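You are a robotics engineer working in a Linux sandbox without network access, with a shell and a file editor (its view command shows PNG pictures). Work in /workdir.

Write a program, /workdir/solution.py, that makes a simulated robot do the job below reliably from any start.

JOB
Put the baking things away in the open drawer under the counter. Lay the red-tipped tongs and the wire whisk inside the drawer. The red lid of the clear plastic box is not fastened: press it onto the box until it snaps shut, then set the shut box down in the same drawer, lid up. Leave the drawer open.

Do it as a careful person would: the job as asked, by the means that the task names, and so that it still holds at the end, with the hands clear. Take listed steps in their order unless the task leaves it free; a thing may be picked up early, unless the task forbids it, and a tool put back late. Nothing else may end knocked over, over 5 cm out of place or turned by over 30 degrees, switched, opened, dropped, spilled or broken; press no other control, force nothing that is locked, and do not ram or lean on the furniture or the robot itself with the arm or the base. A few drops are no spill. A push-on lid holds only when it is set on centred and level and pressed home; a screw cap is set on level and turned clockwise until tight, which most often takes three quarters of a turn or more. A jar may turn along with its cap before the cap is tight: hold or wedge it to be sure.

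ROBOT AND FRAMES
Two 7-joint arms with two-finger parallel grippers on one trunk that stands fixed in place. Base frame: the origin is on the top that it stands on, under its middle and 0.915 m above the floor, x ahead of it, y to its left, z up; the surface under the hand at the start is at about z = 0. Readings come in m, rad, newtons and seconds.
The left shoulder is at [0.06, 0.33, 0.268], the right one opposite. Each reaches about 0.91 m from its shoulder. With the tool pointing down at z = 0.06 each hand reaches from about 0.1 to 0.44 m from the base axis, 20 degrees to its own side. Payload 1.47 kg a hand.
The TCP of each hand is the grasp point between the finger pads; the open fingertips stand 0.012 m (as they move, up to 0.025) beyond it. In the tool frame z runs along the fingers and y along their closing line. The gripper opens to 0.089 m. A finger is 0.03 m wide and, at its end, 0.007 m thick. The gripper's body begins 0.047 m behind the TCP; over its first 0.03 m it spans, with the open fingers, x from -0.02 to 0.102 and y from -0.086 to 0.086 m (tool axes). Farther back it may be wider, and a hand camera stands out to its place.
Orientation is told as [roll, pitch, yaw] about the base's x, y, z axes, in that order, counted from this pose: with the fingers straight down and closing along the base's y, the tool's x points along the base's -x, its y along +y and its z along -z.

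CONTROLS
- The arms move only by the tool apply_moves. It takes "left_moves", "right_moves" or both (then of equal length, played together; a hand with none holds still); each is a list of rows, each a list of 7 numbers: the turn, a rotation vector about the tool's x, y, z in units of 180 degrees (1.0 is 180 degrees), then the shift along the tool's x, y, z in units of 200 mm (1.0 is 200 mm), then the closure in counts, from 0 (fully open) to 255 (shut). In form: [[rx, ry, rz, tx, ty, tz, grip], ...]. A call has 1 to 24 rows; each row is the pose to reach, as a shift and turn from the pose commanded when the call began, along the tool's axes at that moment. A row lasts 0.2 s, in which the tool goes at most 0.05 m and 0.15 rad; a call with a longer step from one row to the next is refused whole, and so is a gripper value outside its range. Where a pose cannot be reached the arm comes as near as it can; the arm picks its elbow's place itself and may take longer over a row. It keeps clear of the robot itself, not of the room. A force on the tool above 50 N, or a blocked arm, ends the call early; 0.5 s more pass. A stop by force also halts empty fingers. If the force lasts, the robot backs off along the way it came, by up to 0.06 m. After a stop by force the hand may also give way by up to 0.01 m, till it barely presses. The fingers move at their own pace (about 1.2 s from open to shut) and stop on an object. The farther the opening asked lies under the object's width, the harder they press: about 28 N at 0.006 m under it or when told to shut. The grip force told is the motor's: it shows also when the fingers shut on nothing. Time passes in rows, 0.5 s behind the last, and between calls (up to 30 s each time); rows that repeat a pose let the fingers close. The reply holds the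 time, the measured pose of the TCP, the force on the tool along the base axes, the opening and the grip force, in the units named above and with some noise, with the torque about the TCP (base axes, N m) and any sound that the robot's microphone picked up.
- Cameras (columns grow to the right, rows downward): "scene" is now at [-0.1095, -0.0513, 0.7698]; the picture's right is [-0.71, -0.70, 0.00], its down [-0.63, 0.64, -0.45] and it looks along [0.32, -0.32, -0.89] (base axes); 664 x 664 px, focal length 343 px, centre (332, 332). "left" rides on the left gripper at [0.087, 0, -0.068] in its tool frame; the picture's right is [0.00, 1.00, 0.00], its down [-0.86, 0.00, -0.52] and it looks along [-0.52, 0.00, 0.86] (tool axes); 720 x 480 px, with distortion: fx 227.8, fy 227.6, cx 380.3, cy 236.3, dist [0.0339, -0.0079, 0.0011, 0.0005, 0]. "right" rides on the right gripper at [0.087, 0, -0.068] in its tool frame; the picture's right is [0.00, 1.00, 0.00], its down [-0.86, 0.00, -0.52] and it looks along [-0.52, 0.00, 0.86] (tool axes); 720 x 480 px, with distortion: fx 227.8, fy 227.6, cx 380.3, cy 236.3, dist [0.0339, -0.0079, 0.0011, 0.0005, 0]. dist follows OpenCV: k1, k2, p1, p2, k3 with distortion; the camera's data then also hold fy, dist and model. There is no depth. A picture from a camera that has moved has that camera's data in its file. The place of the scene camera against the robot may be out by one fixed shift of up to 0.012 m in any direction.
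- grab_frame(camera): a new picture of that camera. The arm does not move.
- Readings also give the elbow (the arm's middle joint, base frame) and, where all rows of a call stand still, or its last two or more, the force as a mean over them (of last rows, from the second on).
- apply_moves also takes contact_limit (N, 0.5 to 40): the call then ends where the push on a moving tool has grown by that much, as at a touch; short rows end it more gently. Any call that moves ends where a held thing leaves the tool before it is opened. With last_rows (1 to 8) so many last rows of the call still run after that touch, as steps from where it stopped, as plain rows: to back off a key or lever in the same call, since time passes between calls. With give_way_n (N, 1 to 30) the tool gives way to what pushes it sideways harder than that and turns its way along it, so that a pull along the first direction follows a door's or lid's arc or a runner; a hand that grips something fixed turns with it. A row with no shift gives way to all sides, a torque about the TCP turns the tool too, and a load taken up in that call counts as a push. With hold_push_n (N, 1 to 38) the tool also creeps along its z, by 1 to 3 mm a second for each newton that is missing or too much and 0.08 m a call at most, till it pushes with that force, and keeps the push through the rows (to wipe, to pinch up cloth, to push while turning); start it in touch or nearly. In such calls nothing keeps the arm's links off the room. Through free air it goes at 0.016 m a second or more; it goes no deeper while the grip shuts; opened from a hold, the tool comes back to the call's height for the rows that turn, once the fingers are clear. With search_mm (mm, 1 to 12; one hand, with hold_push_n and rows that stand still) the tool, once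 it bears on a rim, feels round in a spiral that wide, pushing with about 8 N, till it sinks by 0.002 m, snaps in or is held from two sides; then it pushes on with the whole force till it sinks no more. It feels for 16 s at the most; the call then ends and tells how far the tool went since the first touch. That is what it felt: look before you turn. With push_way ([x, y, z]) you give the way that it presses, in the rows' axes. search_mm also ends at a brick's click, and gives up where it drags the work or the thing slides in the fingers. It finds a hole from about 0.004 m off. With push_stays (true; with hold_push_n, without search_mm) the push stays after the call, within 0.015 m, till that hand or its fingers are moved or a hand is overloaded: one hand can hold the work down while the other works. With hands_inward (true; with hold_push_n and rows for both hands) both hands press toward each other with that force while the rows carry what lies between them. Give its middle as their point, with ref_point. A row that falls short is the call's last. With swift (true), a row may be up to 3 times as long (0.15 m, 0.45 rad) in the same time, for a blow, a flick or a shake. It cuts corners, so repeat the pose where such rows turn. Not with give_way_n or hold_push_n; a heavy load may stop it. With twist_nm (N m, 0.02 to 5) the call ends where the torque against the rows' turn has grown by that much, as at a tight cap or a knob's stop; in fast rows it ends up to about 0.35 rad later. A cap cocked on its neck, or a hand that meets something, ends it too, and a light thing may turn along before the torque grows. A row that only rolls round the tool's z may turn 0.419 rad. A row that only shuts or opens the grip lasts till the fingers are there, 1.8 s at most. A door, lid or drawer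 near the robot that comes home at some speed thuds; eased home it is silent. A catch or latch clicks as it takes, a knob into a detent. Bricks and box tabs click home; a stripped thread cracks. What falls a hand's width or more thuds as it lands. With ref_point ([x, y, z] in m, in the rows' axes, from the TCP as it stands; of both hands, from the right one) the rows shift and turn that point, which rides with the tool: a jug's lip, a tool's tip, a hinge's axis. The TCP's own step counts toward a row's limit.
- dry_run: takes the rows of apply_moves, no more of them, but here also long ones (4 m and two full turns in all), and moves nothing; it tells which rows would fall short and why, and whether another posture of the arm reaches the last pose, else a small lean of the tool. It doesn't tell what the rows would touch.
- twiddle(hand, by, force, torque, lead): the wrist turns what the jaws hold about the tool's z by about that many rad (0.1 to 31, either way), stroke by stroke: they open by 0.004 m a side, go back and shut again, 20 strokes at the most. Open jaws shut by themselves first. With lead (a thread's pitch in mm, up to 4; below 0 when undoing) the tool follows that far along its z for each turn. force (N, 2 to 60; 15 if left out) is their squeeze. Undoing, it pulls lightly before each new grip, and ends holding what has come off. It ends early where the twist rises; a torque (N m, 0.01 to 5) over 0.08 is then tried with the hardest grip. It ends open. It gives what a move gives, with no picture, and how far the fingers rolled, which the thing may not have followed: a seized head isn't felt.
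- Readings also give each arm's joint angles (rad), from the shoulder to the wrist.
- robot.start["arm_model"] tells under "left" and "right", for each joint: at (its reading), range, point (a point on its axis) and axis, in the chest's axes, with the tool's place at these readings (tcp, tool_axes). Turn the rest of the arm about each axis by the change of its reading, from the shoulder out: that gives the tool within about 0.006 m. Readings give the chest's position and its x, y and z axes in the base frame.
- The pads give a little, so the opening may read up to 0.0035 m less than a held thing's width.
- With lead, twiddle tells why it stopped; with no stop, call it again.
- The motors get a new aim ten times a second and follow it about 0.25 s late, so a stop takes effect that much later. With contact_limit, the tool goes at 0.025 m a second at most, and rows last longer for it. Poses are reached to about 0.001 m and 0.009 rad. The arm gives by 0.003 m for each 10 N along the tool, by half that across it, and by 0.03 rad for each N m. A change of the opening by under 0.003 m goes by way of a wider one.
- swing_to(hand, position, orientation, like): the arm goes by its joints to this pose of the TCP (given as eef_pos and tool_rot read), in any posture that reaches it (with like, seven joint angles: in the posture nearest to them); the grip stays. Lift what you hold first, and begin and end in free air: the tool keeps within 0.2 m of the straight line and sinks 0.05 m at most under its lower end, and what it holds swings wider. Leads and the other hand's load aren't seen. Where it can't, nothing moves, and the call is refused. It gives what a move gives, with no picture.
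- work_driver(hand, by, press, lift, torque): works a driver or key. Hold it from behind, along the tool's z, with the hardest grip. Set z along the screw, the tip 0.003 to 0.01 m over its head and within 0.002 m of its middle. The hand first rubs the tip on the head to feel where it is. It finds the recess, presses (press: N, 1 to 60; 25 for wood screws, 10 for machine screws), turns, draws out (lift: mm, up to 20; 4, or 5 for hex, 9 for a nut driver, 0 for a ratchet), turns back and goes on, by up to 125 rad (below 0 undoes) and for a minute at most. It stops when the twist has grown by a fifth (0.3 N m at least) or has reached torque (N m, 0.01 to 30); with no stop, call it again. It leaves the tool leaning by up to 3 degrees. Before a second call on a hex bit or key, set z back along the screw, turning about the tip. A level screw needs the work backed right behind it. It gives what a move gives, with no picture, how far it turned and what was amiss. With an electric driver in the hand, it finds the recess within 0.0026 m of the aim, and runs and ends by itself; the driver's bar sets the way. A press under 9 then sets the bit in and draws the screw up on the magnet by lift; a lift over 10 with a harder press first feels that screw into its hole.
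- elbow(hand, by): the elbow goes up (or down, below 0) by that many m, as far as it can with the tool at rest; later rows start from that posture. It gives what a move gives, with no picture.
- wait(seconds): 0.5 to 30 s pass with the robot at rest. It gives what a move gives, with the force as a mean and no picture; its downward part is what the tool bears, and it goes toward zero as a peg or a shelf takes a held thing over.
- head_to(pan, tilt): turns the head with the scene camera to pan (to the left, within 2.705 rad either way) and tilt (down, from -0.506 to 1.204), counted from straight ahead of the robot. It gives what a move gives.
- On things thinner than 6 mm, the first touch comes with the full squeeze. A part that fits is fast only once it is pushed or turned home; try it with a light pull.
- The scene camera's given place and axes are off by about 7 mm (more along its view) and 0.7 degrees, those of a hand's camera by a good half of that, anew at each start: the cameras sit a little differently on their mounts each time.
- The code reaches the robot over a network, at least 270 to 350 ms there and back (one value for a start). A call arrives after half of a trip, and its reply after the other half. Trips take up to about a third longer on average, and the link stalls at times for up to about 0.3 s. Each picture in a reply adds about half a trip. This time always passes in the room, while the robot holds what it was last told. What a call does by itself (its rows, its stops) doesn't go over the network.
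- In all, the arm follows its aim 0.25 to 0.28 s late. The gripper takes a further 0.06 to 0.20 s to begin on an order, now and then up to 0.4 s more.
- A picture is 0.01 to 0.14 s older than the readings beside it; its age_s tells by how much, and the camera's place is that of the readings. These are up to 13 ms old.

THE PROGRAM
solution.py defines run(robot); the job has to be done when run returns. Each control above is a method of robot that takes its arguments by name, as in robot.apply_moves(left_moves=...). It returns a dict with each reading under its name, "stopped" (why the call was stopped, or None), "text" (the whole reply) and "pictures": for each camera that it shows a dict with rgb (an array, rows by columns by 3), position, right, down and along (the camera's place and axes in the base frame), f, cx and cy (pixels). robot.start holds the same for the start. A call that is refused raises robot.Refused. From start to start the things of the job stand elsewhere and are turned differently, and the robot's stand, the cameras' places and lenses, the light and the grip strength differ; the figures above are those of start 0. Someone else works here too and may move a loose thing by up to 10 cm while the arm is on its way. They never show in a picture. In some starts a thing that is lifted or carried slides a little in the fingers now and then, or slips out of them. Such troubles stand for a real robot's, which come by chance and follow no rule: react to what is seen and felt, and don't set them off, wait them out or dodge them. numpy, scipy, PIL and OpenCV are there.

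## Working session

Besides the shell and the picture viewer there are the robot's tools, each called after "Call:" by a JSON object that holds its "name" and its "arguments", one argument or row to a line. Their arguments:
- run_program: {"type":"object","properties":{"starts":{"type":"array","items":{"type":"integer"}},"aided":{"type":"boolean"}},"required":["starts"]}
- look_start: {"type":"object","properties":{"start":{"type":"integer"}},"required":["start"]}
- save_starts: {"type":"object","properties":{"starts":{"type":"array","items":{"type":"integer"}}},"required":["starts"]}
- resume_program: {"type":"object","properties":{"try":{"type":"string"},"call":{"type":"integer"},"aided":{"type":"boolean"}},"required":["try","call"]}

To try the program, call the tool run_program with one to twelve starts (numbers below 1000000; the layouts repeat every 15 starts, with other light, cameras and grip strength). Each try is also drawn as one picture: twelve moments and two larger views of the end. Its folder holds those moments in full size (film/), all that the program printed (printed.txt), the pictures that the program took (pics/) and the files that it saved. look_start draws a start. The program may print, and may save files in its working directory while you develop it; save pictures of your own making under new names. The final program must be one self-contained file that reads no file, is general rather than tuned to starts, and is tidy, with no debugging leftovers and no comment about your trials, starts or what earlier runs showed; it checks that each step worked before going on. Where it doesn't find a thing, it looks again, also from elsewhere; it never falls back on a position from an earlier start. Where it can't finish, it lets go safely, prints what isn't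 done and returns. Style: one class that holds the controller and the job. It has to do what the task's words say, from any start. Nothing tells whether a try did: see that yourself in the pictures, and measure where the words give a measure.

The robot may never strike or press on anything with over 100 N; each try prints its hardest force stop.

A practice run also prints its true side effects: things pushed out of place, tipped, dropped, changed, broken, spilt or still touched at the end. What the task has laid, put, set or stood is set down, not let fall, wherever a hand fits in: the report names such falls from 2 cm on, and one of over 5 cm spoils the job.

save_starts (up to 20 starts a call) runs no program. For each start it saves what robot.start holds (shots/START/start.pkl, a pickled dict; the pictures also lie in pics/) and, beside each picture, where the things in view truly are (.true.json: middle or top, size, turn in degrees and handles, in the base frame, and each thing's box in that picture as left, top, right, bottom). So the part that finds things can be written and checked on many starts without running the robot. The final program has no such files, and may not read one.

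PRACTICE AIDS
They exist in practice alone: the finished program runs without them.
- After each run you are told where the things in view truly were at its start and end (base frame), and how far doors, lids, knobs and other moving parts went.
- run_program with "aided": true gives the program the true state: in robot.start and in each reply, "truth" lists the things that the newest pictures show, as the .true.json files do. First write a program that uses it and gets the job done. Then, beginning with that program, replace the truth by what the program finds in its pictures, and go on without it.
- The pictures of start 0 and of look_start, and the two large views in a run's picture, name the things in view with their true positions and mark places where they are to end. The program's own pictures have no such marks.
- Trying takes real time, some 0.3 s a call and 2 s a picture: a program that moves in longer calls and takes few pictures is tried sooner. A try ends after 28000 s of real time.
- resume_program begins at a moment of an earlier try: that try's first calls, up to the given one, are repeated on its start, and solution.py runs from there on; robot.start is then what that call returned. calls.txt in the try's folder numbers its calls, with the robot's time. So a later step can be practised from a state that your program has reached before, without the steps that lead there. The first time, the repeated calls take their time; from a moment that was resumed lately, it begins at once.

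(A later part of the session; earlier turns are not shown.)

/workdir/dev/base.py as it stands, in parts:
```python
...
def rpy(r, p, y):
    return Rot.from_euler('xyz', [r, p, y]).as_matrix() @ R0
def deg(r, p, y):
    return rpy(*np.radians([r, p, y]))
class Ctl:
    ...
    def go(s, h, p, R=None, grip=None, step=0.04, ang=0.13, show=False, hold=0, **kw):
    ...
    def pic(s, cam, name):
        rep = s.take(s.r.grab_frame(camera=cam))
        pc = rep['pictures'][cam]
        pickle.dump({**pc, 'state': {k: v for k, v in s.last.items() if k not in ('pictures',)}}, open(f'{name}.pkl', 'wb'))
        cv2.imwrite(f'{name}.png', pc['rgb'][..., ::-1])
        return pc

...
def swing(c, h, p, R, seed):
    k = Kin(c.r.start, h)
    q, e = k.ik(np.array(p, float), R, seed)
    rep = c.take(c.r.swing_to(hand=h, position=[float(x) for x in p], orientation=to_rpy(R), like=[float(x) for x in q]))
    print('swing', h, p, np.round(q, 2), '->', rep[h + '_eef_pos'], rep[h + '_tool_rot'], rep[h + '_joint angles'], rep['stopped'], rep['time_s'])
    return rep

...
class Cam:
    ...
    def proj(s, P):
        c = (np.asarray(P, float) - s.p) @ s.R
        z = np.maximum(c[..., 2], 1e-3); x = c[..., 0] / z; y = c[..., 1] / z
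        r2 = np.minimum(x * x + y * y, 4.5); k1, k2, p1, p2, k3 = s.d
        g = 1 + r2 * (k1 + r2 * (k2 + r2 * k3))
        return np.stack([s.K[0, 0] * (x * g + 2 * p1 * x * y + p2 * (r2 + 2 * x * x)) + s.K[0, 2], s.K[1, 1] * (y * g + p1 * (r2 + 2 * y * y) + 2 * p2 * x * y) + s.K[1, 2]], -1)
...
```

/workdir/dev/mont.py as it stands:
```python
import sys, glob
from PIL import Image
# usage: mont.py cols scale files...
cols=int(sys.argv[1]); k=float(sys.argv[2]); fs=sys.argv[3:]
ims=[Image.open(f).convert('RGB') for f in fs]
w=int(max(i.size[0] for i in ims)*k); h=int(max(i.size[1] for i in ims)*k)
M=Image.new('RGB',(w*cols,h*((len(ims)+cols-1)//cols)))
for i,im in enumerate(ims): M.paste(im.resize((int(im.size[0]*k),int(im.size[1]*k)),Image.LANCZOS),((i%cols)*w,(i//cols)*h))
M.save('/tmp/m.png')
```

View /tmp/m.png

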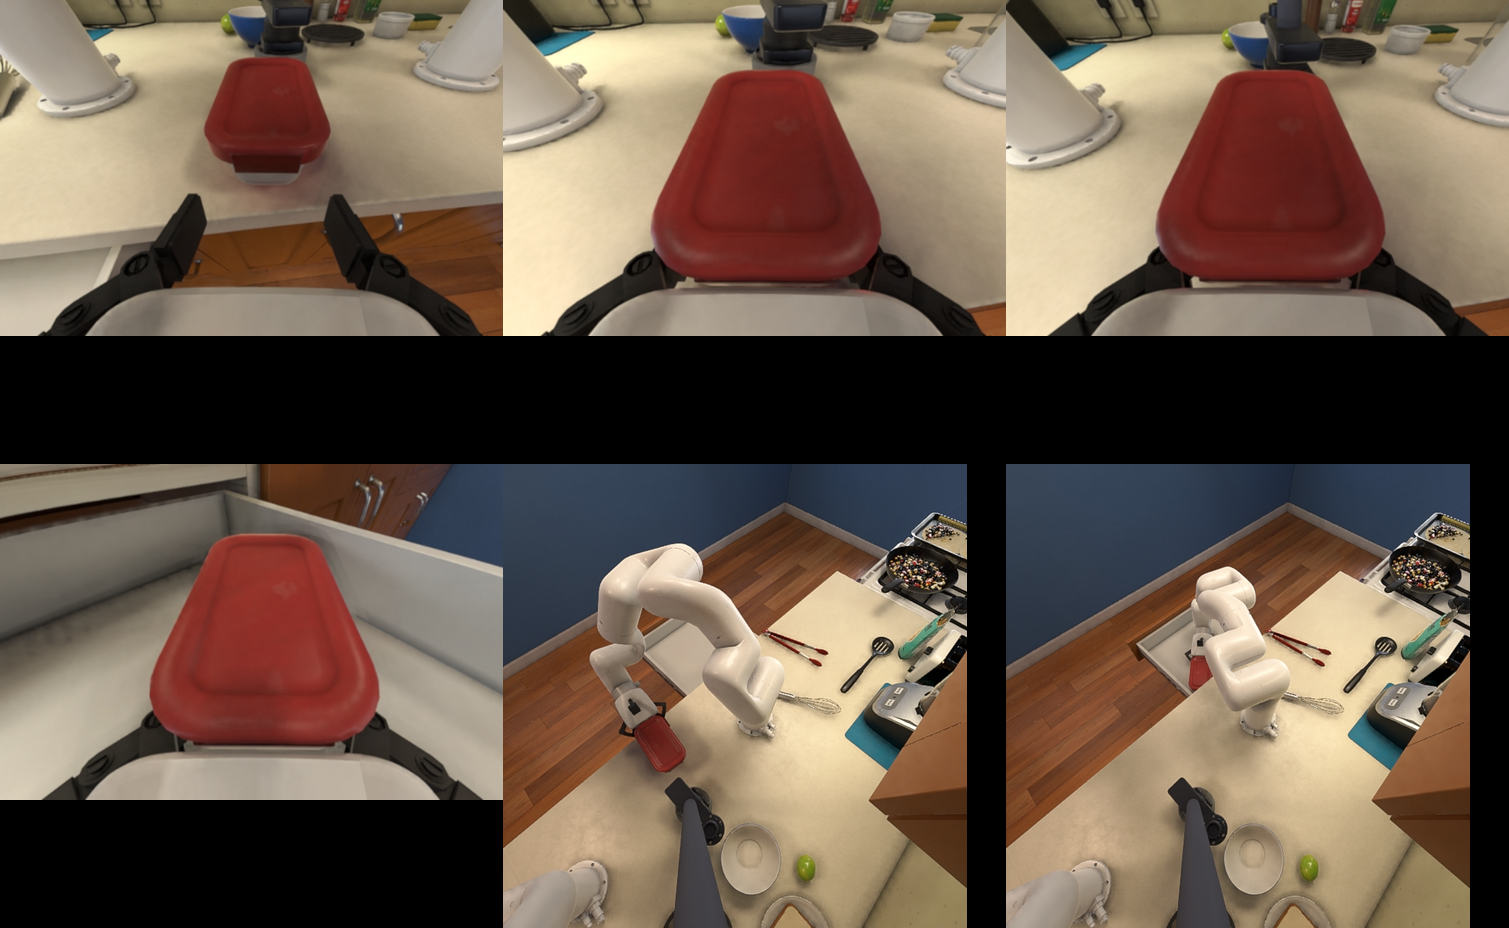

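```bash
cd /workdir; cat > /tmp/t.py <<'EOF'
exec(open('/workdir/dev/base.py').read())
np.set_printoptions(precision=4,suppress=True,linewidth=170)
for s in range(8):
    st=pickle.load(open(f'/workdir/shots/{s}/start.pkl','rb'))
    for h in ['right']:
        pc=st['pictures'][h]; c=Cam(pc); R=rpy(*st[h+'_tool_rot']); p=np.array(st[h+'_eef_pos'])
        print(s,h,R.T@(c.p-p),R.T@c.R[:,2],pc['f'],pc['fy'],pc['cx'],pc['cy'],pc['dist'],pc['rgb'].shape, st[h+'_grip_width'])
pc=pickle.load(open('/workdir/runs/002_start0/c.pkl','rb')); c=Cam(pc); st=pc['state']
R=rpy(*st['left_tool_rot']); p=np.array(st['left_eef_pos'])
im=np.clip(255*(pc['rgb'][...,::-1]/255.)**0.55,0,255).astype(np.uint8)
k=3.5; im=cv2.resize(im[260:480,150:600],None,fx=k,fy=k,interpolation=cv2.INTER_CUBIC)
for sg in (-1,1):
    P=np.array([[0.015,sg*0.0446,-0.026],[0.015,sg*0.0446,0.012],[-0.015,sg*0.0446,0.012],[-0.015,sg*0.0446,-0.026]])
    uv=(c.proj(P@R.T+p)-[150,260]+0.5)*k
    cv2.polylines(im,[uv.astype(np.int32)],True,(0,255,0),1)
cv2.imwrite('/tmp/m.png',im)
EOF
python3 /tmp/t.py
```

```text
0 right [ 0.087  -0.0001 -0.068 ] [-0.5166  0.0007  0.8562] 227.8 227.6 380.3 236.3 [ 0.0339 -0.0079  0.0011  0.0005  0.    ] (480, 720, 3) 0.0889
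1 right [ 0.087  -0.0004 -0.0681] [-0.518  -0.0001  0.8554] 227.8 227.6 380.3 236.3 [ 0.0339 -0.0079  0.0011  0.0005  0.    ] (480, 720, 3) 0.0887
2 right [ 0.0866  0.0001 -0.0683] [-0.5182  0.0016  0.8553] 227.8 227.6 380.3 236.3 [ 0.0339 -0.0079  0.0011  0.0005  0.    ] (480, 720, 3) 0.0886
3 right [ 0.0869 -0.0002 -0.0681] [-0.5177  0.0007  0.8556] 227.8 227.6 380.3 236.3 [ 0.0339 -0.0079  0.0011  0.0005  0.    ] (480, 720, 3) 0.0889
4 right [ 0.0861  0.0005 -0.0679] [-0.5173  0.0007  0.8558] 227.8 227.6 380.3 236.3 [ 0.0339 -0.0079  0.0011  0.0005  0.    ] (480, 720, 3) 0.089
5 right [ 0.0858 -0.0002 -0.0681] [-0.5168 -0.0006  0.8561] 227.8 227.6 380.3 236.3 [ 0.0339 -0.0079  0.0011  0.0005  0.    ] (480, 720, 3) 0.0884
6 right [ 0.0865 -0.0005 -0.0681] [-0.5167 -0.001   0.8561] 227.8 227.6 380.3 236.3 [ 0.0339 -0.0079  0.0011  0.0005  0.    ] (480, 720, 3) 0.0886
7 right [ 0.0878 -0.0005 -0.0671] [-0.5167  0.0015  0.8562] 227.8 227.6 380.3 236.3 [ 0.0339 -0.0079  0.0011  0.0005  0.    ] (480, 720, 3) 0.0886
```

View /tmp/m.png

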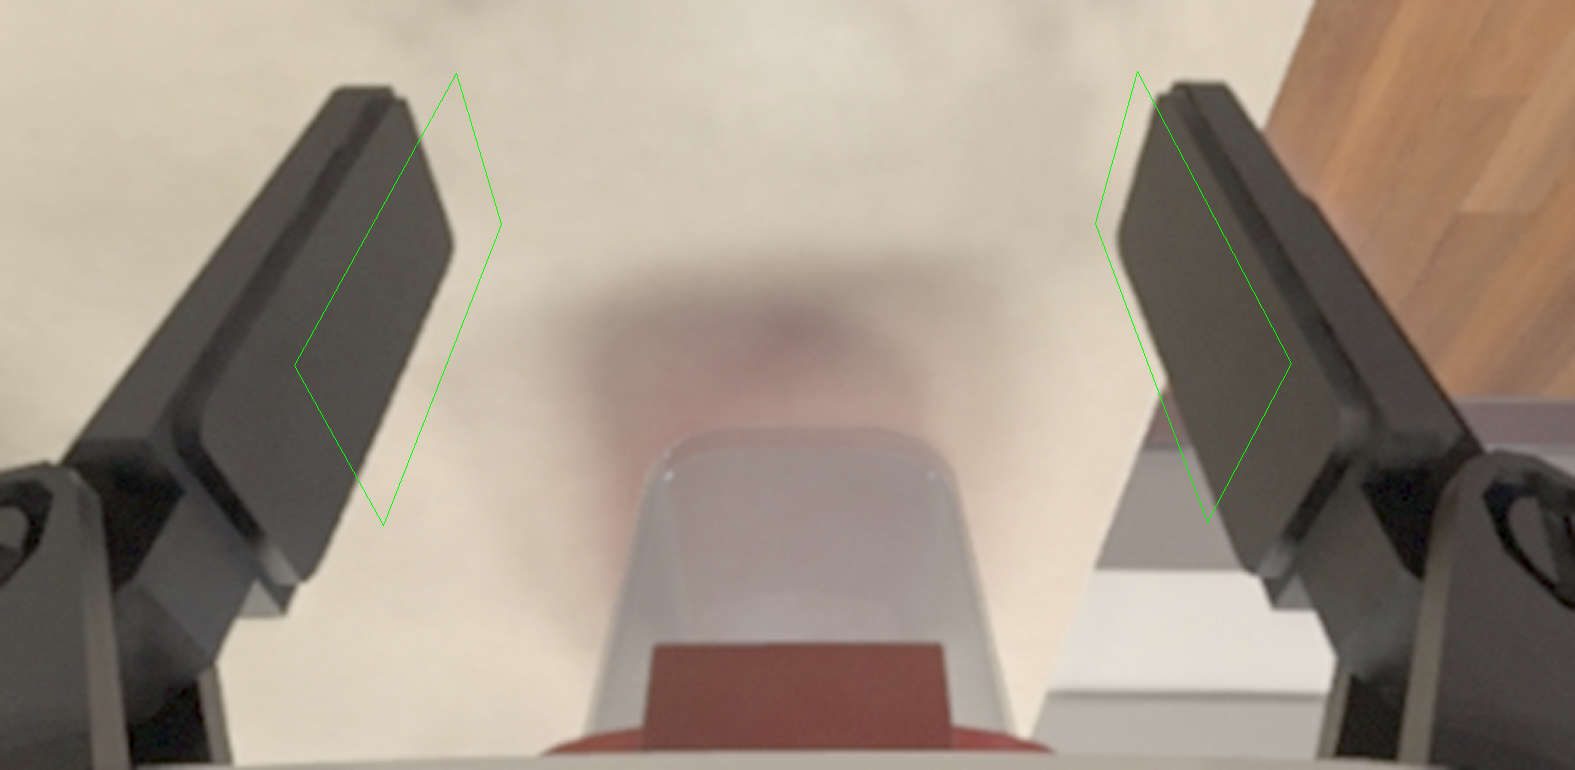

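```bash
cd /workdir; cat > dev/e5.py <<'EOF'
def run(robot):
    import io, contextlib
    c = Ctl(robot)
    with contextlib.redirect_stdout(io.StringIO()):
        c.go('left', [0.4, 0.3, 0.28], deg(0, 0, 0))
        swing(c, 'right', [0.08, -0.7, 0.40], deg(0, 8, 0), [-1.5, 0, 0, 2, 0, 1.2, 1.6])
        c.pic('right', 'survey')
        T = {t['name']: t for t in c.last['truth']}
        swing(c, 'right', [0.2, -0.7, 0.36], deg(0, 0, 180), [-1.2, 0, 0, 2, 0, 1.2, -1.2])
        c.pic('right', 'survey2')
        T.update({t['name']: t for t in c.last['truth']})
        for name in ('tongs', 'whisk'):
            d = np.array(T[name]['centre'][:2]) - [0.06, -0.33]; r = np.linalg.norm(d); a = np.arctan2(d[1], d[0])
            p = np.array([0.06, -0.33]) + d / r * max(r, 0.26)
            swing(c, 'right', [*p, 0.16], deg(0, 0, np.degrees(a) + 180), [a, 0, 0, 2.2, 0, 1.0, 0])
            c.pic('right', name)
        swing(c, 'right', [0.56, -0.46, 0.33], deg(0, 0, 180), [-0.3, 0, 0, 2, 0, 1.2, 0])
        c.pic('right', 'drawer')
        swing(c, 'right', [0.26, -0.02, 0.22], deg(0, 0, 180), [0.9, 0, 0, 2, 0, 1.2, 0.9])
        c.pic('right', 'box')
        c.go('right', [T['lid']['centre'][0] if 'lid' in T else 0.2, -0.02, 0.14], deg(0, 0, 180), hold=2)
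        c.pic('right', 'box2')
EOF
cat dev/base.py dev/e5.py > solution.py
```

```text
(no output)
```

Call:
{"name": "run_program", "arguments": {
  "starts": [0,1,4,5,6,8,10,14],
  "aided": true
}}

```text
start 0: the program ran to its end; ended at 26 s after 15 calls; force stops 0; side effects: none; picture: runs/006_start0/film.png
truly, at the start (base frame, m): tongs middle [0.16, -0.687, 0.015], turned -167.0 degrees; narrow cupboard drawer inside top [0.462, -0.46, -0.156], turned 90.0 degrees; whisk middle [-0.007, -0.492, 0.027], turned -155.0 degrees; food box middle [0.22, -0.02, 0.03], turned 90.0 degrees; lid middle [0.22, -0.02, 0.061], turned 90.0 degrees; black slotted spoon middle [-0.1, -0.805, 0.015], turned -90.0 degrees; blender power key middle [-0.231, -0.7, 0.096], slid to -0.0 (shut 0.0, open 0.002); blender pulse key middle [-0.231, -0.64, 0.096], slid to -0.0 (shut 0.0, open 0.002); blender jar middle [-0.331, -0.645, 0.257], turned 90.0 degrees; browning dial middle [-0.228, -0.862, 0.049], turned to 100.0 degrees (shut 0.0, open 240.0); open bag of shredded cheese middle [-0.185, -0.988, 0.095], turned 88.0 degrees
truly, at the end (base frame, m): tongs middle [0.16, -0.687, 0.015], turned -167.0 degrees; narrow cupboard drawer inside top [0.462, -0.46, -0.156], turned 90.0 degrees; whisk middle [-0.007, -0.492, 0.027], turned -155.0 degrees; food box middle [0.22, -0.02, 0.03], turned 90.0 degrees; lid middle [0.22, -0.02, 0.061], turned 90.0 degrees; cereal bowl middle [-0.195, -0.025, 0.034], turned 90.0 degrees
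truly, parts that move: blender power key slides from 0 (shut) to 2 (open) mm: -0 at the start, -0 to -0 on the way, -0 at the end; blender pulse key slides from 0 (shut) to 2 (open) mm: -0 at the start, -0 to -0 on the way, -0 at the end; browning dial turns from 0 (shut) to 240 (open) degrees: 100 at the start, 100 to 100 on the way, 100 at the end; top drawer slides from 0 (shut) to 475 (open) mm: 0 at the start, 0 to 0 on the way, 0 at the end

start 1: the program ran to its end; ended at 26 s after 15 calls; force stops 0; side effects: none; picture: runs/006_start1/film.png
truly, at the start (base frame, m): tongs middle [0.101, -0.631, 0.015], turned -6.0 degrees; narrow cupboard drawer inside top [0.462, -0.46, -0.156], turned 90.0 degrees; whisk middle [0.11, -0.888, 0.027], turned -50.0 degrees; food box middle [0.22, -0.02, 0.03], turned 90.0 degrees; lid middle [0.22, -0.02, 0.061], turned 90.0 degrees; black slotted spoon middle [-0.1, -0.805, 0.015], turned -90.0 degrees; blender power key middle [-0.231, -0.7, 0.096], slid to -0.0 (shut 0.0, open 0.002); blender pulse key middle [-0.231, -0.64, 0.096], slid to -0.0 (shut 0.0, open 0.002); browning dial middle [-0.228, -0.862, 0.049], turned to 100.0 degrees (shut 0.0, open 240.0); blender jar middle [-0.331, -0.645, 0.257], turned 90.0 degrees; open bag of shredded cheese middle [-0.185, -0.988, 0.095], turned 88.0 degrees; blender base middle [-0.297, -0.67, 0.082], turned 90.0 degrees
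truly, at the end (base frame, m): tongs middle [0.101, -0.631, 0.015], turned -6.0 degrees; narrow cupboard drawer inside top [0.462, -0.46, -0.156], turned 90.0 degrees; whisk middle [0.11, -0.888, 0.027], turned -50.0 degrees; food box middle [0.22, -0.02, 0.03], turned 90.0 degrees; lid middle [0.22, -0.02, 0.061], turned 90.0 degrees; cereal bowl middle [-0.195, -0.025, 0.034], turned 90.0 degrees
truly, parts that move: blender power key slides from 0 (shut) to 2 (open) mm: -0 at the start, -0 to -0 on the way, -0 at the end; blender pulse key slides from 0 (shut) to 2 (open) mm: -0 at the start, -0 to -0 on the way, -0 at the end; browning dial turns from 0 (shut) to 240 (open) degrees: 100 at the start, 100 to 100 on the way, 100 at the end; top drawer slides from 0 (shut) to 475 (open) mm: 0 at the start, 0 to 0 on the way, 0 at the end; toaster lever slides from 0 (shut) to 58 (open) mm: -0 at the start, -0 to -0 on the way, -0 at the end; second drawer slides from 0 (shut) to 475 (open) mm: 0 at the start, 0 to 0 on the way, 0 at the end

start 4: the program ran to its end; ended at 27 s after 15 calls; force stops 0; side effects: none; picture: runs/006_start4/film.png
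truly, at the start (base frame, m): tongs middle [-0.049, -0.502, 0.015], turned 157.0 degrees; narrow cupboard drawer inside top [0.412, -0.46, -0.156], turned 90.0 degrees; whisk middle [0.119, -0.773, 0.027], turned -9.0 degrees; food box middle [0.17, -0.02, 0.03], turned 90.0 degrees; lid middle [0.17, -0.02, 0.061], turned 90.0 degrees; narrow cupboard drawer middle [0.478, -0.46, -0.137], slid to 0.475 (shut 0.0, open 0.475)
truly, at the end (base frame, m): tongs middle [-0.049, -0.502, 0.015], turned 157.0 degrees; narrow cupboard drawer inside top [0.412, -0.46, -0.156], turned 90.0 degrees; whisk middle [0.119, -0.773, 0.027], turned -9.0 degrees; food box middle [0.17, -0.02, 0.03], turned 90.0 degrees; lid middle [0.17, -0.02, 0.061], turned 90.0 degrees; cereal bowl middle [-0.245, -0.025, 0.034], turned 90.0 degrees
truly, parts that move: narrow cupboard drawer slides from 0 (shut) to 475 (open) mm: 475 at the start, 475 to 475 on the way, 475 at the end; blender pulse key slides from 0 (shut) to 2 (open) mm: -0 at the start, -0 to -0 on the way, -0 at the end; blender power key slides from 0 (shut) to 2 (open) mm: -0 at the start, -0 to -0 on the way, -0 at the end; browning dial turns from 0 (shut) to 240 (open) degrees: 100 at the start, 100 to 100 on the way, 100 at the end

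start 5: the program ran to its end; ended at 25 s after 15 calls; force stops 0; side effects: none; picture: runs/006_start5/film.png
truly, at the start (base frame, m): tongs middle [0.177, -0.443, 0.015], turned -166.0 degrees; narrow cupboard drawer inside top [0.462, -0.46, -0.156], turned 90.0 degrees; whisk middle [0.215, -0.855, 0.027], turned -55.0 degrees; food box middle [0.22, -0.02, 0.03], turned 90.0 degrees; lid middle [0.22, -0.02, 0.061], turned 90.0 degrees; black slotted spoon middle [-0.1, -0.805, 0.015], turned -90.0 degrees; blender power key middle [-0.231, -0.7, 0.096], slid to -0.0 (shut 0.0, open 0.002); blender pulse key middle [-0.231, -0.64, 0.096], slid to -0.0 (shut 0.0, open 0.002); blender jar middle [-0.331, -0.645, 0.257], turned 90.0 degrees; browning dial middle [-0.229, -0.862, 0.049], turned to 100.0 degrees (shut 0.0, open 240.0); open bag of shredded cheese middle [-0.186, -0.988, 0.095], turned 88.0 degrees
truly, at the end (base frame, m): tongs middle [0.177, -0.443, 0.015], turned -166.0 degrees; narrow cupboard drawer inside top [0.462, -0.46, -0.156], turned 90.0 degrees; food box middle [0.22, -0.02, 0.03], turned 90.0 degrees; lid middle [0.22, -0.02, 0.061], turned 90.0 degrees; cereal bowl middle [-0.195, -0.025, 0.034], turned 90.0 degrees
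truly, parts that move: blender power key slides from 0 (shut) to 2 (open) mm: -0 at the start, -0 to -0 on the way, -0 at the end; blender pulse key slides from 0 (shut) to 2 (open) mm: -0 at the start, -0 to -0 on the way, -0 at the end; browning dial turns from 0 (shut) to 240 (open) degrees: 100 at the start, 100 to 100 on the way, 100 at the end; narrow cupboard drawer slides from 0 (shut) to 475 (open) mm: 475 at the start, 475 to 475 on the way, 475 at the end

start 6: the program ran to its end; ended at 25 s after 15 calls; force stops 0; side effects: none; picture: runs/006_start6/film.png
truly, at the start (base frame, m): tongs middle [0.032, -0.535, 0.015], turned 37.0 degrees; narrow cupboard drawer inside top [0.412, -0.46, -0.156], turned 90.0 degrees; whisk middle [0.118, -0.861, 0.027], turned 162.0 degrees; food box middle [0.17, -0.02, 0.03], turned 90.0 degrees; lid middle [0.17, -0.02, 0.061], turned 90.0 degrees; black slotted spoon middle [-0.15, -0.805, 0.015], turned -90.0 degrees; blender power key middle [-0.281, -0.7, 0.096], slid to -0.0 (shut 0.0, open 0.002); blender pulse key middle [-0.281, -0.64, 0.096], slid to -0.0 (shut 0.0, open 0.002); browning dial middle [-0.278, -0.862, 0.049], turned to 100.0 degrees (shut 0.0, open 240.0); open bag of shredded cheese middle [-0.235, -0.988, 0.095], turned 88.0 degrees
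truly, at the end (base frame, m): tongs middle [0.032, -0.535, 0.015], turned 37.0 degrees; narrow cupboard drawer inside top [0.412, -0.46, -0.156], turned 90.0 degrees; whisk middle [0.118, -0.861, 0.027], turned 162.0 degrees; food box middle [0.17, -0.02, 0.03], turned 90.0 degrees; lid middle [0.17, -0.02, 0.061], turned 90.0 degrees
truly, parts that move: blender power key slides from 0 (shut) to 2 (open) mm: -0 at the start, -0 to -0 on the way, -0 at the end; blender pulse key slides from 0 (shut) to 2 (open) mm: -0 at the start, -0 to -0 on the way, -0 at the end; browning dial turns from 0 (shut) to 240 (open) degrees: 100 at the start, 100 to 100 on the way, 100 at the end

start 8: the program ran to its end; ended at 24 s after 15 calls; force stops 0; side effects: none; picture: runs/006_start8/film.png
truly, at the start (base frame, m): tongs middle [0.073, -0.773, 0.015], turned -159.0 degrees; narrow cupboard drawer inside top [0.412, -0.46, -0.156], turned 90.0 degrees; whisk middle [0.113, -0.511, 0.027], turned -41.0 degrees; food box middle [0.17, -0.02, 0.03], turned 90.0 degrees; black slotted spoon middle [-0.15, -0.805, 0.015], turned -90.0 degrees; lid middle [0.17, -0.02, 0.061], turned 90.0 degrees; blender power key middle [-0.281, -0.7, 0.096], slid to -0.0 (shut 0.0, open 0.002); blender pulse key middle [-0.281, -0.64, 0.096], slid to -0.0 (shut 0.0, open 0.002)
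truly, at the end (base frame, m): tongs middle [0.073, -0.773, 0.015], turned -159.0 degrees; narrow cupboard drawer inside top [0.412, -0.46, -0.156], turned 90.0 degrees; whisk middle [0.113, -0.511, 0.027], turned -41.0 degrees; food box middle [0.17, -0.02, 0.03], turned 90.0 degrees; lid middle [0.17, -0.02, 0.061], turned 90.0 degrees; cereal bowl middle [-0.245, -0.025, 0.034], turned 90.0 degrees
truly, parts that move: blender power key slides from 0 (shut) to 2 (open) mm: -0 at the start, -0 to -0 on the way, -0 at the end; blender pulse key slides from 0 (shut) to 2 (open) mm: -0 at the start, -0 to -0 on the way, -0 at the end; top drawer slides from 0 (shut) to 475 (open) mm: 0 at the start, 0 to 0 on the way, 0 at the end; browning dial turns from 0 (shut) to 240 (open) degrees: 100 at the start, 100 to 100 on the way, 100 at the end

start 10: the program ran to its end; ended at 25 s after 15 calls; force stops 0; side effects: none; picture: runs/006_start10/film.png
truly, at the start (base frame, m): tongs middle [0.111, -0.544, 0.015], turned 166.0 degrees; narrow cupboard drawer inside top [0.462, -0.46, -0.156], turned 90.0 degrees; whisk middle [0.084, -0.882, 0.027], turned 116.0 degrees; food box middle [0.22, -0.02, 0.03], turned 90.0 degrees; lid middle [0.22, -0.02, 0.061], turned 90.0 degrees; black slotted spoon middle [-0.1, -0.805, 0.015], turned -90.0 degrees; blender power key middle [-0.231, -0.7, 0.096], slid to -0.0 (shut 0.0, open 0.002); blender pulse key middle [-0.231, -0.64, 0.096], slid to -0.0 (shut 0.0, open 0.002); browning dial middle [-0.229, -0.862, 0.049], turned to 100.0 degrees (shut 0.0, open 240.0); blender jar middle [-0.331, -0.645, 0.257], turned 90.0 degrees; open bag of shredded cheese middle [-0.186, -0.988, 0.095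], turned 88.0 degrees; blender base middle [-0.297, -0.67, 0.082], turned 90.0 degrees
truly, at the end (base frame, m): tongs middle [0.111, -0.544, 0.015], turned 166.0 degrees; narrow cupboard drawer inside top [0.462, -0.46, -0.156], turned 90.0 degrees; whisk middle [0.084, -0.882, 0.027], turned 116.0 degrees; food box middle [0.22, -0.02, 0.03], turned 90.0 degrees; lid middle [0.22, -0.02, 0.061], turned 90.0 degrees; cereal bowl middle [-0.195, -0.025, 0.034], turned 90.0 degrees
truly, parts that move: blender power key slides from 0 (shut) to 2 (open) mm: -0 at the start, -0 to -0 on the way, -0 at the end; blender pulse key slides from 0 (shut) to 2 (open) mm: -0 at the start, -0 to -0 on the way, -0 at the end; browning dial turns from 0 (shut) to 240 (open) degrees: 100 at the start, 100 to 100 on the way, 100 at the end; toaster lever slides from 0 (shut) to 58 (open) mm: -0 at the start, -0 to -0 on the way, -0 at the end; second drawer slides from 0 (shut) to 475 (open) mm: 0 at the start, 0 to 0 on the way, 0 at the end

start 14: the program ran to its end; ended at 28 s after 15 calls; force stops 0; side effects: none; picture: runs/006_start14/film.png
truly, at the start (base frame, m): tongs middle [-0.031, -0.468, 0.015], turned -1.0 degrees; narrow cupboard drawer inside top [0.462, -0.46, -0.156], turned 90.0 degrees; whisk middle [0.184, -0.449, 0.027], turned -86.0 degrees; food box middle [0.22, -0.02, 0.03], turned 90.0 degrees; lid middle [0.22, -0.02, 0.061], turned 90.0 degrees; narrow cupboard drawer middle [0.527, -0.46, -0.137], slid to 0.475 (shut 0.0, open 0.475)
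truly, at the end (base frame, m): tongs middle [-0.031, -0.468, 0.015], turned -1.0 degrees; narrow cupboard drawer inside top [0.462, -0.46, -0.156], turned 90.0 degrees; whisk middle [0.184, -0.449, 0.027], turned -86.0 degrees; food box middle [0.22, -0.02, 0.03], turned 90.0 degrees; lid middle [0.22, -0.02, 0.061], turned 90.0 degrees; cereal bowl middle [-0.195, -0.025, 0.034], turned 90.0 degrees
truly, parts that move: narrow cupboard drawer slides from 0 (shut) to 475 (open) mm: 475 at the start, 475 to 475 on the way, 475 at the end; blender power key slides from 0 (shut) to 2 (open) mm: -0 at the start, -0 to -0 on the way, -0 at the end; blender pulse key slides from 0 (shut) to 2 (open) mm: -0 at the start, -0 to -0 on the way, -0 at the end; browning dial turns from 0 (shut) to 240 (open) degrees: 100 at the start, 100 to 100 on the way, 100 at the end; can opener lever turns from 0 (shut) to 50 (open) degrees: -0 at the start, -0 to -0 on the way, -0 at the end; toaster lever slides from 0 (shut) to 58 (open) mm: -0 at the start, -0 to -0 on the way, -0 at the end
```

```bash
cd /workdir/runs; python3 ../dev/mont.py 3 0.75 006_start14/survey.png 006_start14/survey2.png 006_start14/drawer.png 006_start10/survey.png 006_start10/whisk.png 006_start10/tongs.png 006_start1/survey.png 006_start1/whisk.png 006_start1/box.png; cp /tmp/m.png /tmp/m1.png
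cat > /tmp/t.py <<'EOF'
exec(open('/workdir/dev/base.py').read())
rows=[]
for name,z in (('tongs',0.015),('whisk',0.016)):
    ims=[]
    for s in (1,6,8,10):
        pc=pickle.load(open(f'/workdir/runs/006_start{s}/{name}.pkl','rb')); c=Cam(pc)
        t=[t for t in pc['state']['truth'] if t['name']==name][0]
        a=np.radians(t['yaw']); u=np.array([np.cos(a),np.sin(a),0]); v=np.array([-u[1],u[0],0])
        V,U=np.meshgrid(np.arange(0.07,-0.07,-0.0005),np.arange(-0.17,0.17,0.0005),indexing='ij')
        P=np.array([*t['centre'][:2],z])+U[...,None]*u+V[...,None]*v
        uv=c.proj(P).astype(np.float32); im=cv2.remap(c.rgb,uv[...,0],uv[...,1],cv2.INTER_CUBIC)[...,::-1].copy()
        for k in range(-15,16,5): cv2.line(im,(340+k*20,0),(340+k*20,12),(255,0,0))
        for k in range(-6,7,2): cv2.line(im,(0,140+k*20),(12,140+k*20),(255,0,0))
        cv2.circle(im,(340,140),3,(0,255,0))
        ims.append(im)
    rows.append(np.vstack(ims))
cv2.imwrite('/tmp/m.png',np.hstack(rows))
EOF
python3 /tmp/t.py
```

```text
(no output)
```

View /tmp/m1.png

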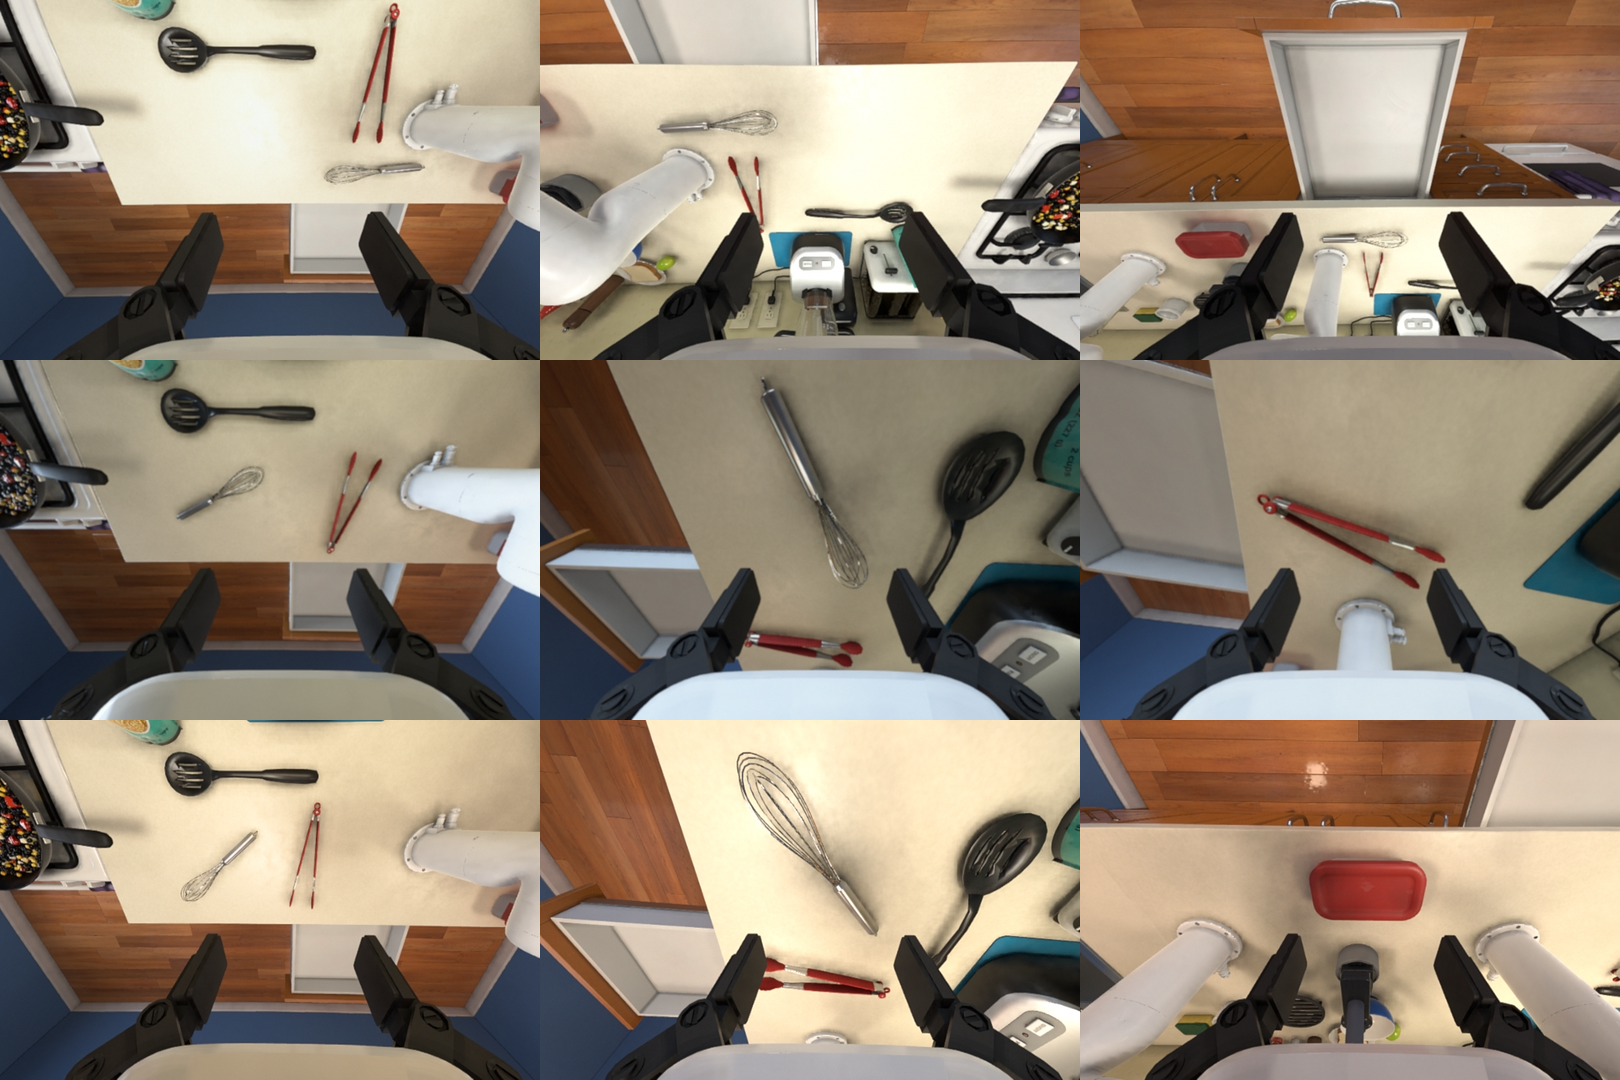

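View /tmp/m.png

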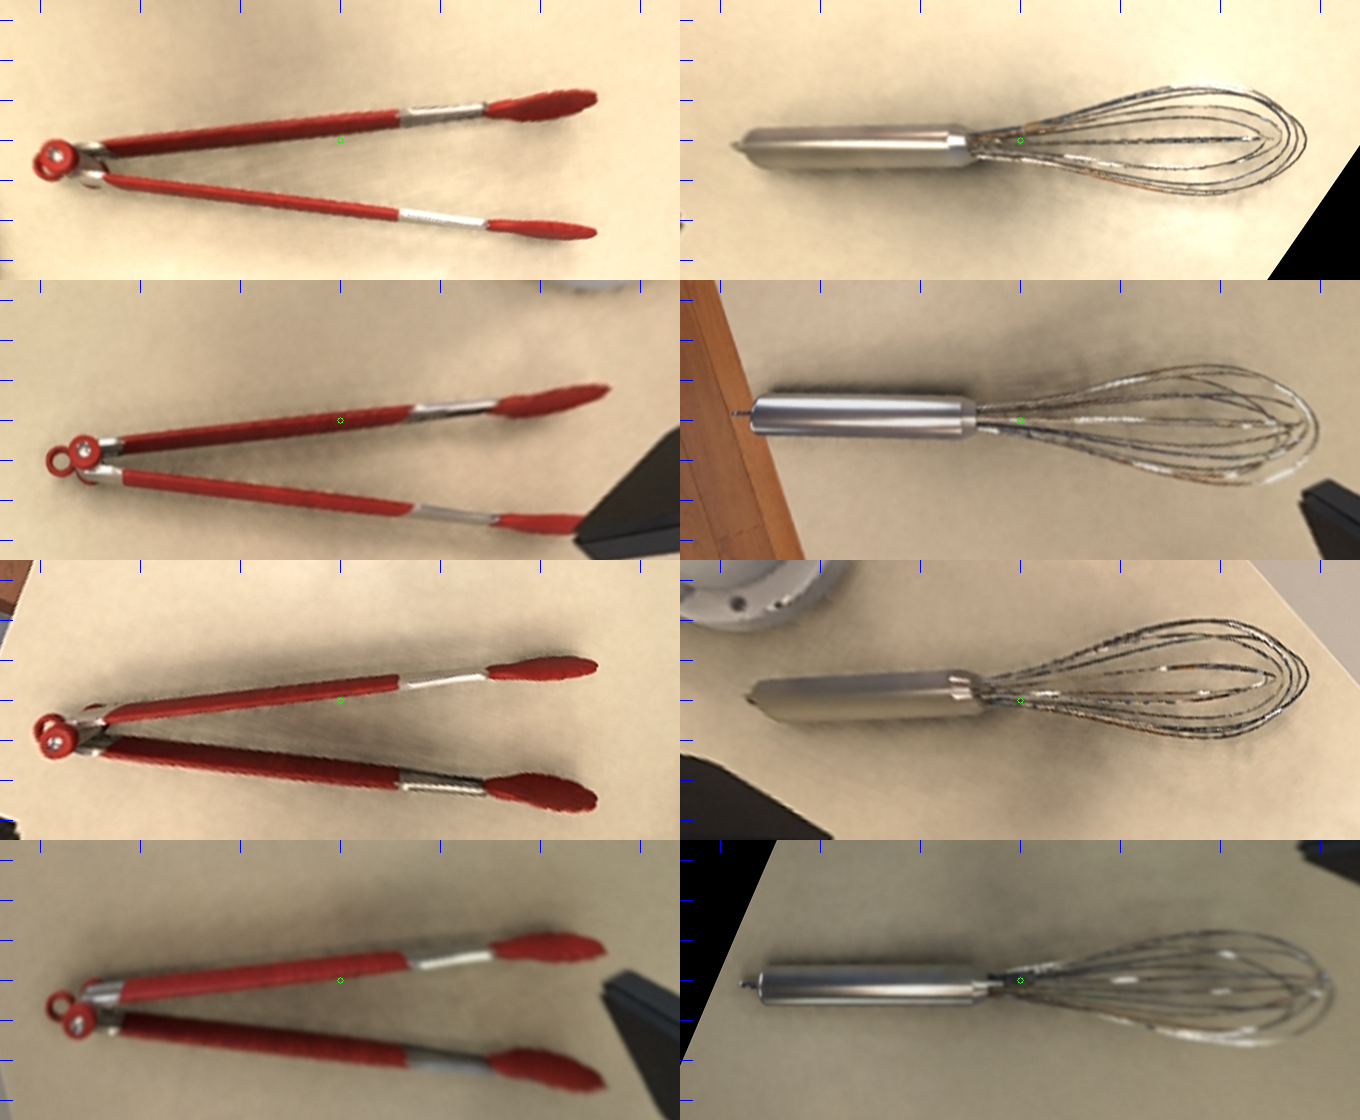

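```bash
cd /workdir; cat > /tmp/cal.py <<'EOF'
exec(open('/workdir/dev/base.py').read())
from scipy.optimize import minimize
from scipy.ndimage import map_coordinates
np.set_printoptions(precision=4,suppress=True,linewidth=170)
def samp(img,uv): return map_coordinates(img,[uv[...,1],uv[...,0]],order=1,mode='nearest')
def finger_edges(w):
    E=[]
    h=w/2
    for sg in (-1,1):
        line=np.array([[-0.015,h,-0.02],[-0.015,h,0.009],[-0.013,h,0.011],[0.012,h,0.011],[0.016,h+0.002,0.012],[0.016,h+0.0065,0.012],[0.016,h+0.007,0.011],[0.016,h+0.0115,-0.02]])*[1,sg,1]
        for a,b,n in ((0,1,14),(2,3,14),(4,5,6),(6,7,14)):
            for t in np.linspace(0.05,0.95,n): E.append([line[a]+t*(line[b]-line[a]),(line[b]-line[a])*sg])
    return np.array(E)
def calib(pc,st,h='right',show=None):
    c=Cam(pc); R=rpy(*st[h+'_tool_rot']); p=np.array(st[h+'_eef_pos'])
    g=cv2.GaussianBlur(pc['rgb'].astype(np.float32).max(2),(0,0),0.8)
    g=np.sqrt(np.clip(g/np.percentile(g,75),0,1))
    E=finger_edges(st[h+'_grip_width']); P=E[:,0]@R.T+p; T=E[:,1]@R.T
    t=c.proj(P+0.01*T)-c.proj(P); t/=np.linalg.norm(t,axis=1)[:,None]; n=np.c_[-t[:,1],t[:,0]]
    def score(d,k):
        uv=c.proj(P-(np.atleast_2d(d)@R.T)[:,None]); return (samp(g,uv+k*n)-samp(g,uv-k*n)).mean(1)
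    a=np.arange(-0.02,0.0201,0.002); G=np.stack(np.meshgrid(a,a,a),-1).reshape(-1,3)
    s=score(G,4); d=G[s.argmax()]
    for k in (3,1.2):
        r=minimize(lambda d:-score(d,k)[0],d,method='Nelder-Mead',options=dict(initial_simplex=d+np.r_[np.zeros((1,3)),np.eye(3)*0.001],xatol=2e-5)); d=r.x
    if show is not None:
        im=np.clip(255*(pc['rgb'][...,::-1]/255.)**0.55,0,255).astype(np.uint8)
        k=3.5; im=cv2.resize(im[260:420,170:600],None,fx=k,fy=k,interpolation=cv2.INTER_CUBIC)
        for uv in (c.proj(P-R@d)-[170,260]+0.5)*k: cv2.circle(im,tuple(int(x) for x in uv),2,(0,255,0),-1)
        show.append(im)
    return d,-r.fun
if __name__=='__main__':
    show=[]; D=[]
    for s in (0,1,4,5,6,8,10,14):
        out=[]
        for n in ('survey','survey2','tongs','box'):
            pc=pickle.load(open(f'/workdir/runs/006_start{s}/{n}.pkl','rb'))
            d,sc=calib(pc,pc['state'],show=show if n=='tongs' and s in (0,8) else None); out+=[f'{np.round(d*1000,1)} {sc:.2f}']
        D.append(d); print(s,*out)
    print(np.mean(D,0),np.std(D,0))
    cv2.imwrite('/tmp/m.png',np.vstack(show))
EOF
python3 /tmp/cal.py
```

```text
0 [-20.3 -13.7 -17.7] 0.04 [-4.3 20.8 11.8] 0.06 [-20.1 -13.8 -16.3] 0.06 [-12.5 -19.6  -3.3] 0.07
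1 [-21.9 -14.4  -8. ] 0.03 [-5.  19.9  2. ] 0.10 [-22.3   7.6 -15.4] 0.05 [-5.7 20.5 -2.7] 0.06
4 [-12.6 -20.1 -13.6] 0.03 [-0.1 20.7  4.2] 0.10 [ 0.1 19.4 -3.4] 0.06 [ 9.6 18.8 20.1] 0.03
5 [-14.3 -20.1 -10.9] 0.05 [10.8 16.9 -4.4] 0.07 [ 3.4 20.6  7.8] 0.05 [-11.2  19.9  -0.6] 0.06
6 [-16.8 -17.4 -21.8] 0.04 [ 5.8 20.1  7.8] 0.07 [-19.6 -15.2 -22.5] 0.06 [-16.7 -19.2  -3.5] 0.07
8 [ -5.3 -19.9  -1.2] 0.04 [15.5 17.9  1.6] 0.07 [-17.7 -12.4   4.2] 0.09 [-16.6 -13.5   1.4] 0.08
10 [-20.5 -13.4 -16.5] 0.03 [ 8.8 18.4 -2.6] 0.06 [-14.4 -17.5 -16.3] 0.04 [-13.2 -18.3  -3.3] 0.06
14 [-20.3 -21.3 -13.5] 0.04 [ 7.4 16.8  0.3] 0.07 [-15.2  18.6  -6.3] 0.05 [-10.9  20.    2.7] 0.06
[-0.0097  0.0011  0.0013] [0.008  0.0188 0.0074]
```

View /tmp/m.png

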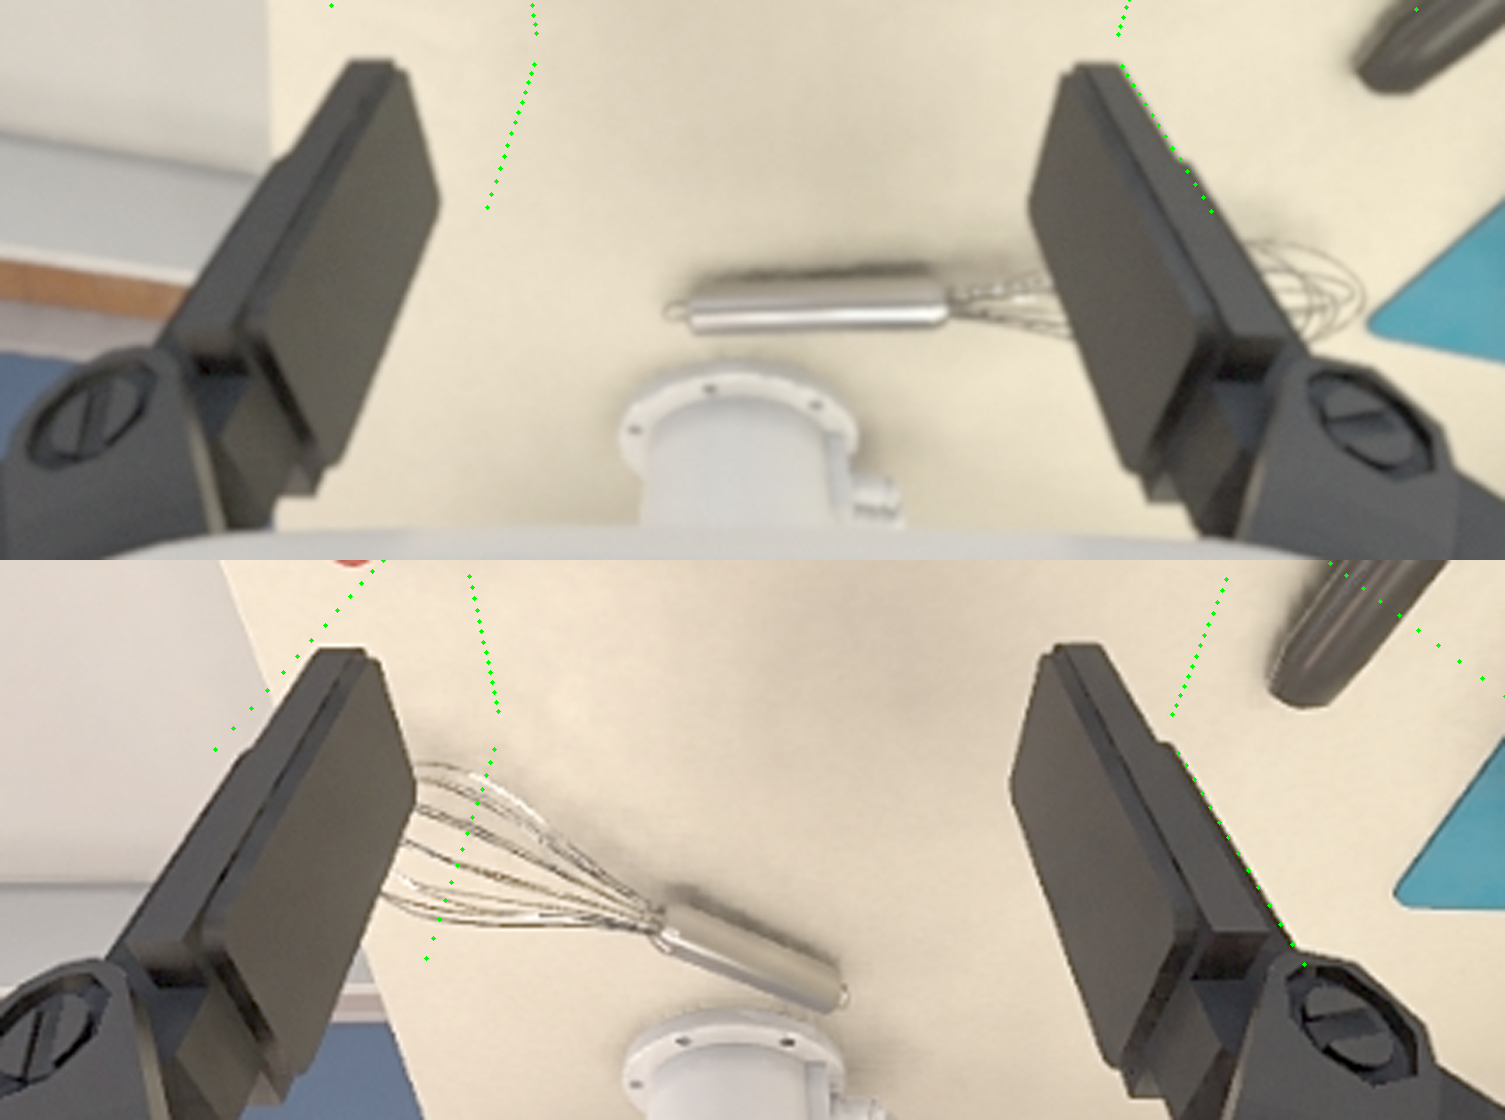

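```bash
cd /workdir; sed -i 's/n=np.c_\[-t\[:,1\],t\[:,0\]\]/n=np.c_[t[:,1],-t[:,0]]/' /tmp/cal.py; python3 /tmp/cal.py
```

```text
0 [ 1.9  0.  -3.7] 0.16 [ 2.9  0.2 -2.9] 0.19 [ 2.1  0.1 -2.7] 0.22 [ 3.  -0.1 -3.4] 0.20
1 [ 4.4 -3.4  0.3] 0.17 [ 5.3 -4.1 -0.2] 0.21 [ 3.8 -3.7 -0.1] 0.24 [ 4.  -3.8  0.2] 0.23
4 [ 8.4 -4.5  1.3] 0.15 [ 7.9 -3.8  1. ] 0.23 [ 9.  -4.4  0.9] 0.24 [ 8.1 -3.9  1.2] 0.22
5 [ 3.  -1.5  0.1] 0.15 [ 3.2 -1.6  0.1] 0.19 [ 2.5 -1.7  0.5] 0.20 [ 2.6 -1.7  0.3] 0.20
6 [-1.5  2.4 -1.9] 0.18 [-1.1  1.8 -2.8] 0.20 [-1.7  2.6 -2.3] 0.22 [-1.6  1.8 -2.4] 0.21
8 [ 4.8  4.1 -0.7] 0.19 [ 4.1  3.  -0.3] 0.25 [ 3.6  4.3 -0.5] 0.25 [ 4.1  3.2 -0.5] 0.24
10 [ 2.5  0.6 -3.6] 0.13 [ 2.   1.4 -2. ] 0.16 [ 2.3  1.1 -2.4] 0.20 [ 2.2  1.5 -2.7] 0.19
14 [-1.7 -2.8  4.2] 0.16 [-0.4 -3.8  4.7] 0.18 [-2.  -3.   4.4] 0.21 [-0.5 -3.9  4.6] 0.19
[ 0.0027 -0.0009 -0.0003] [0.0028 0.0027 0.0024]
```

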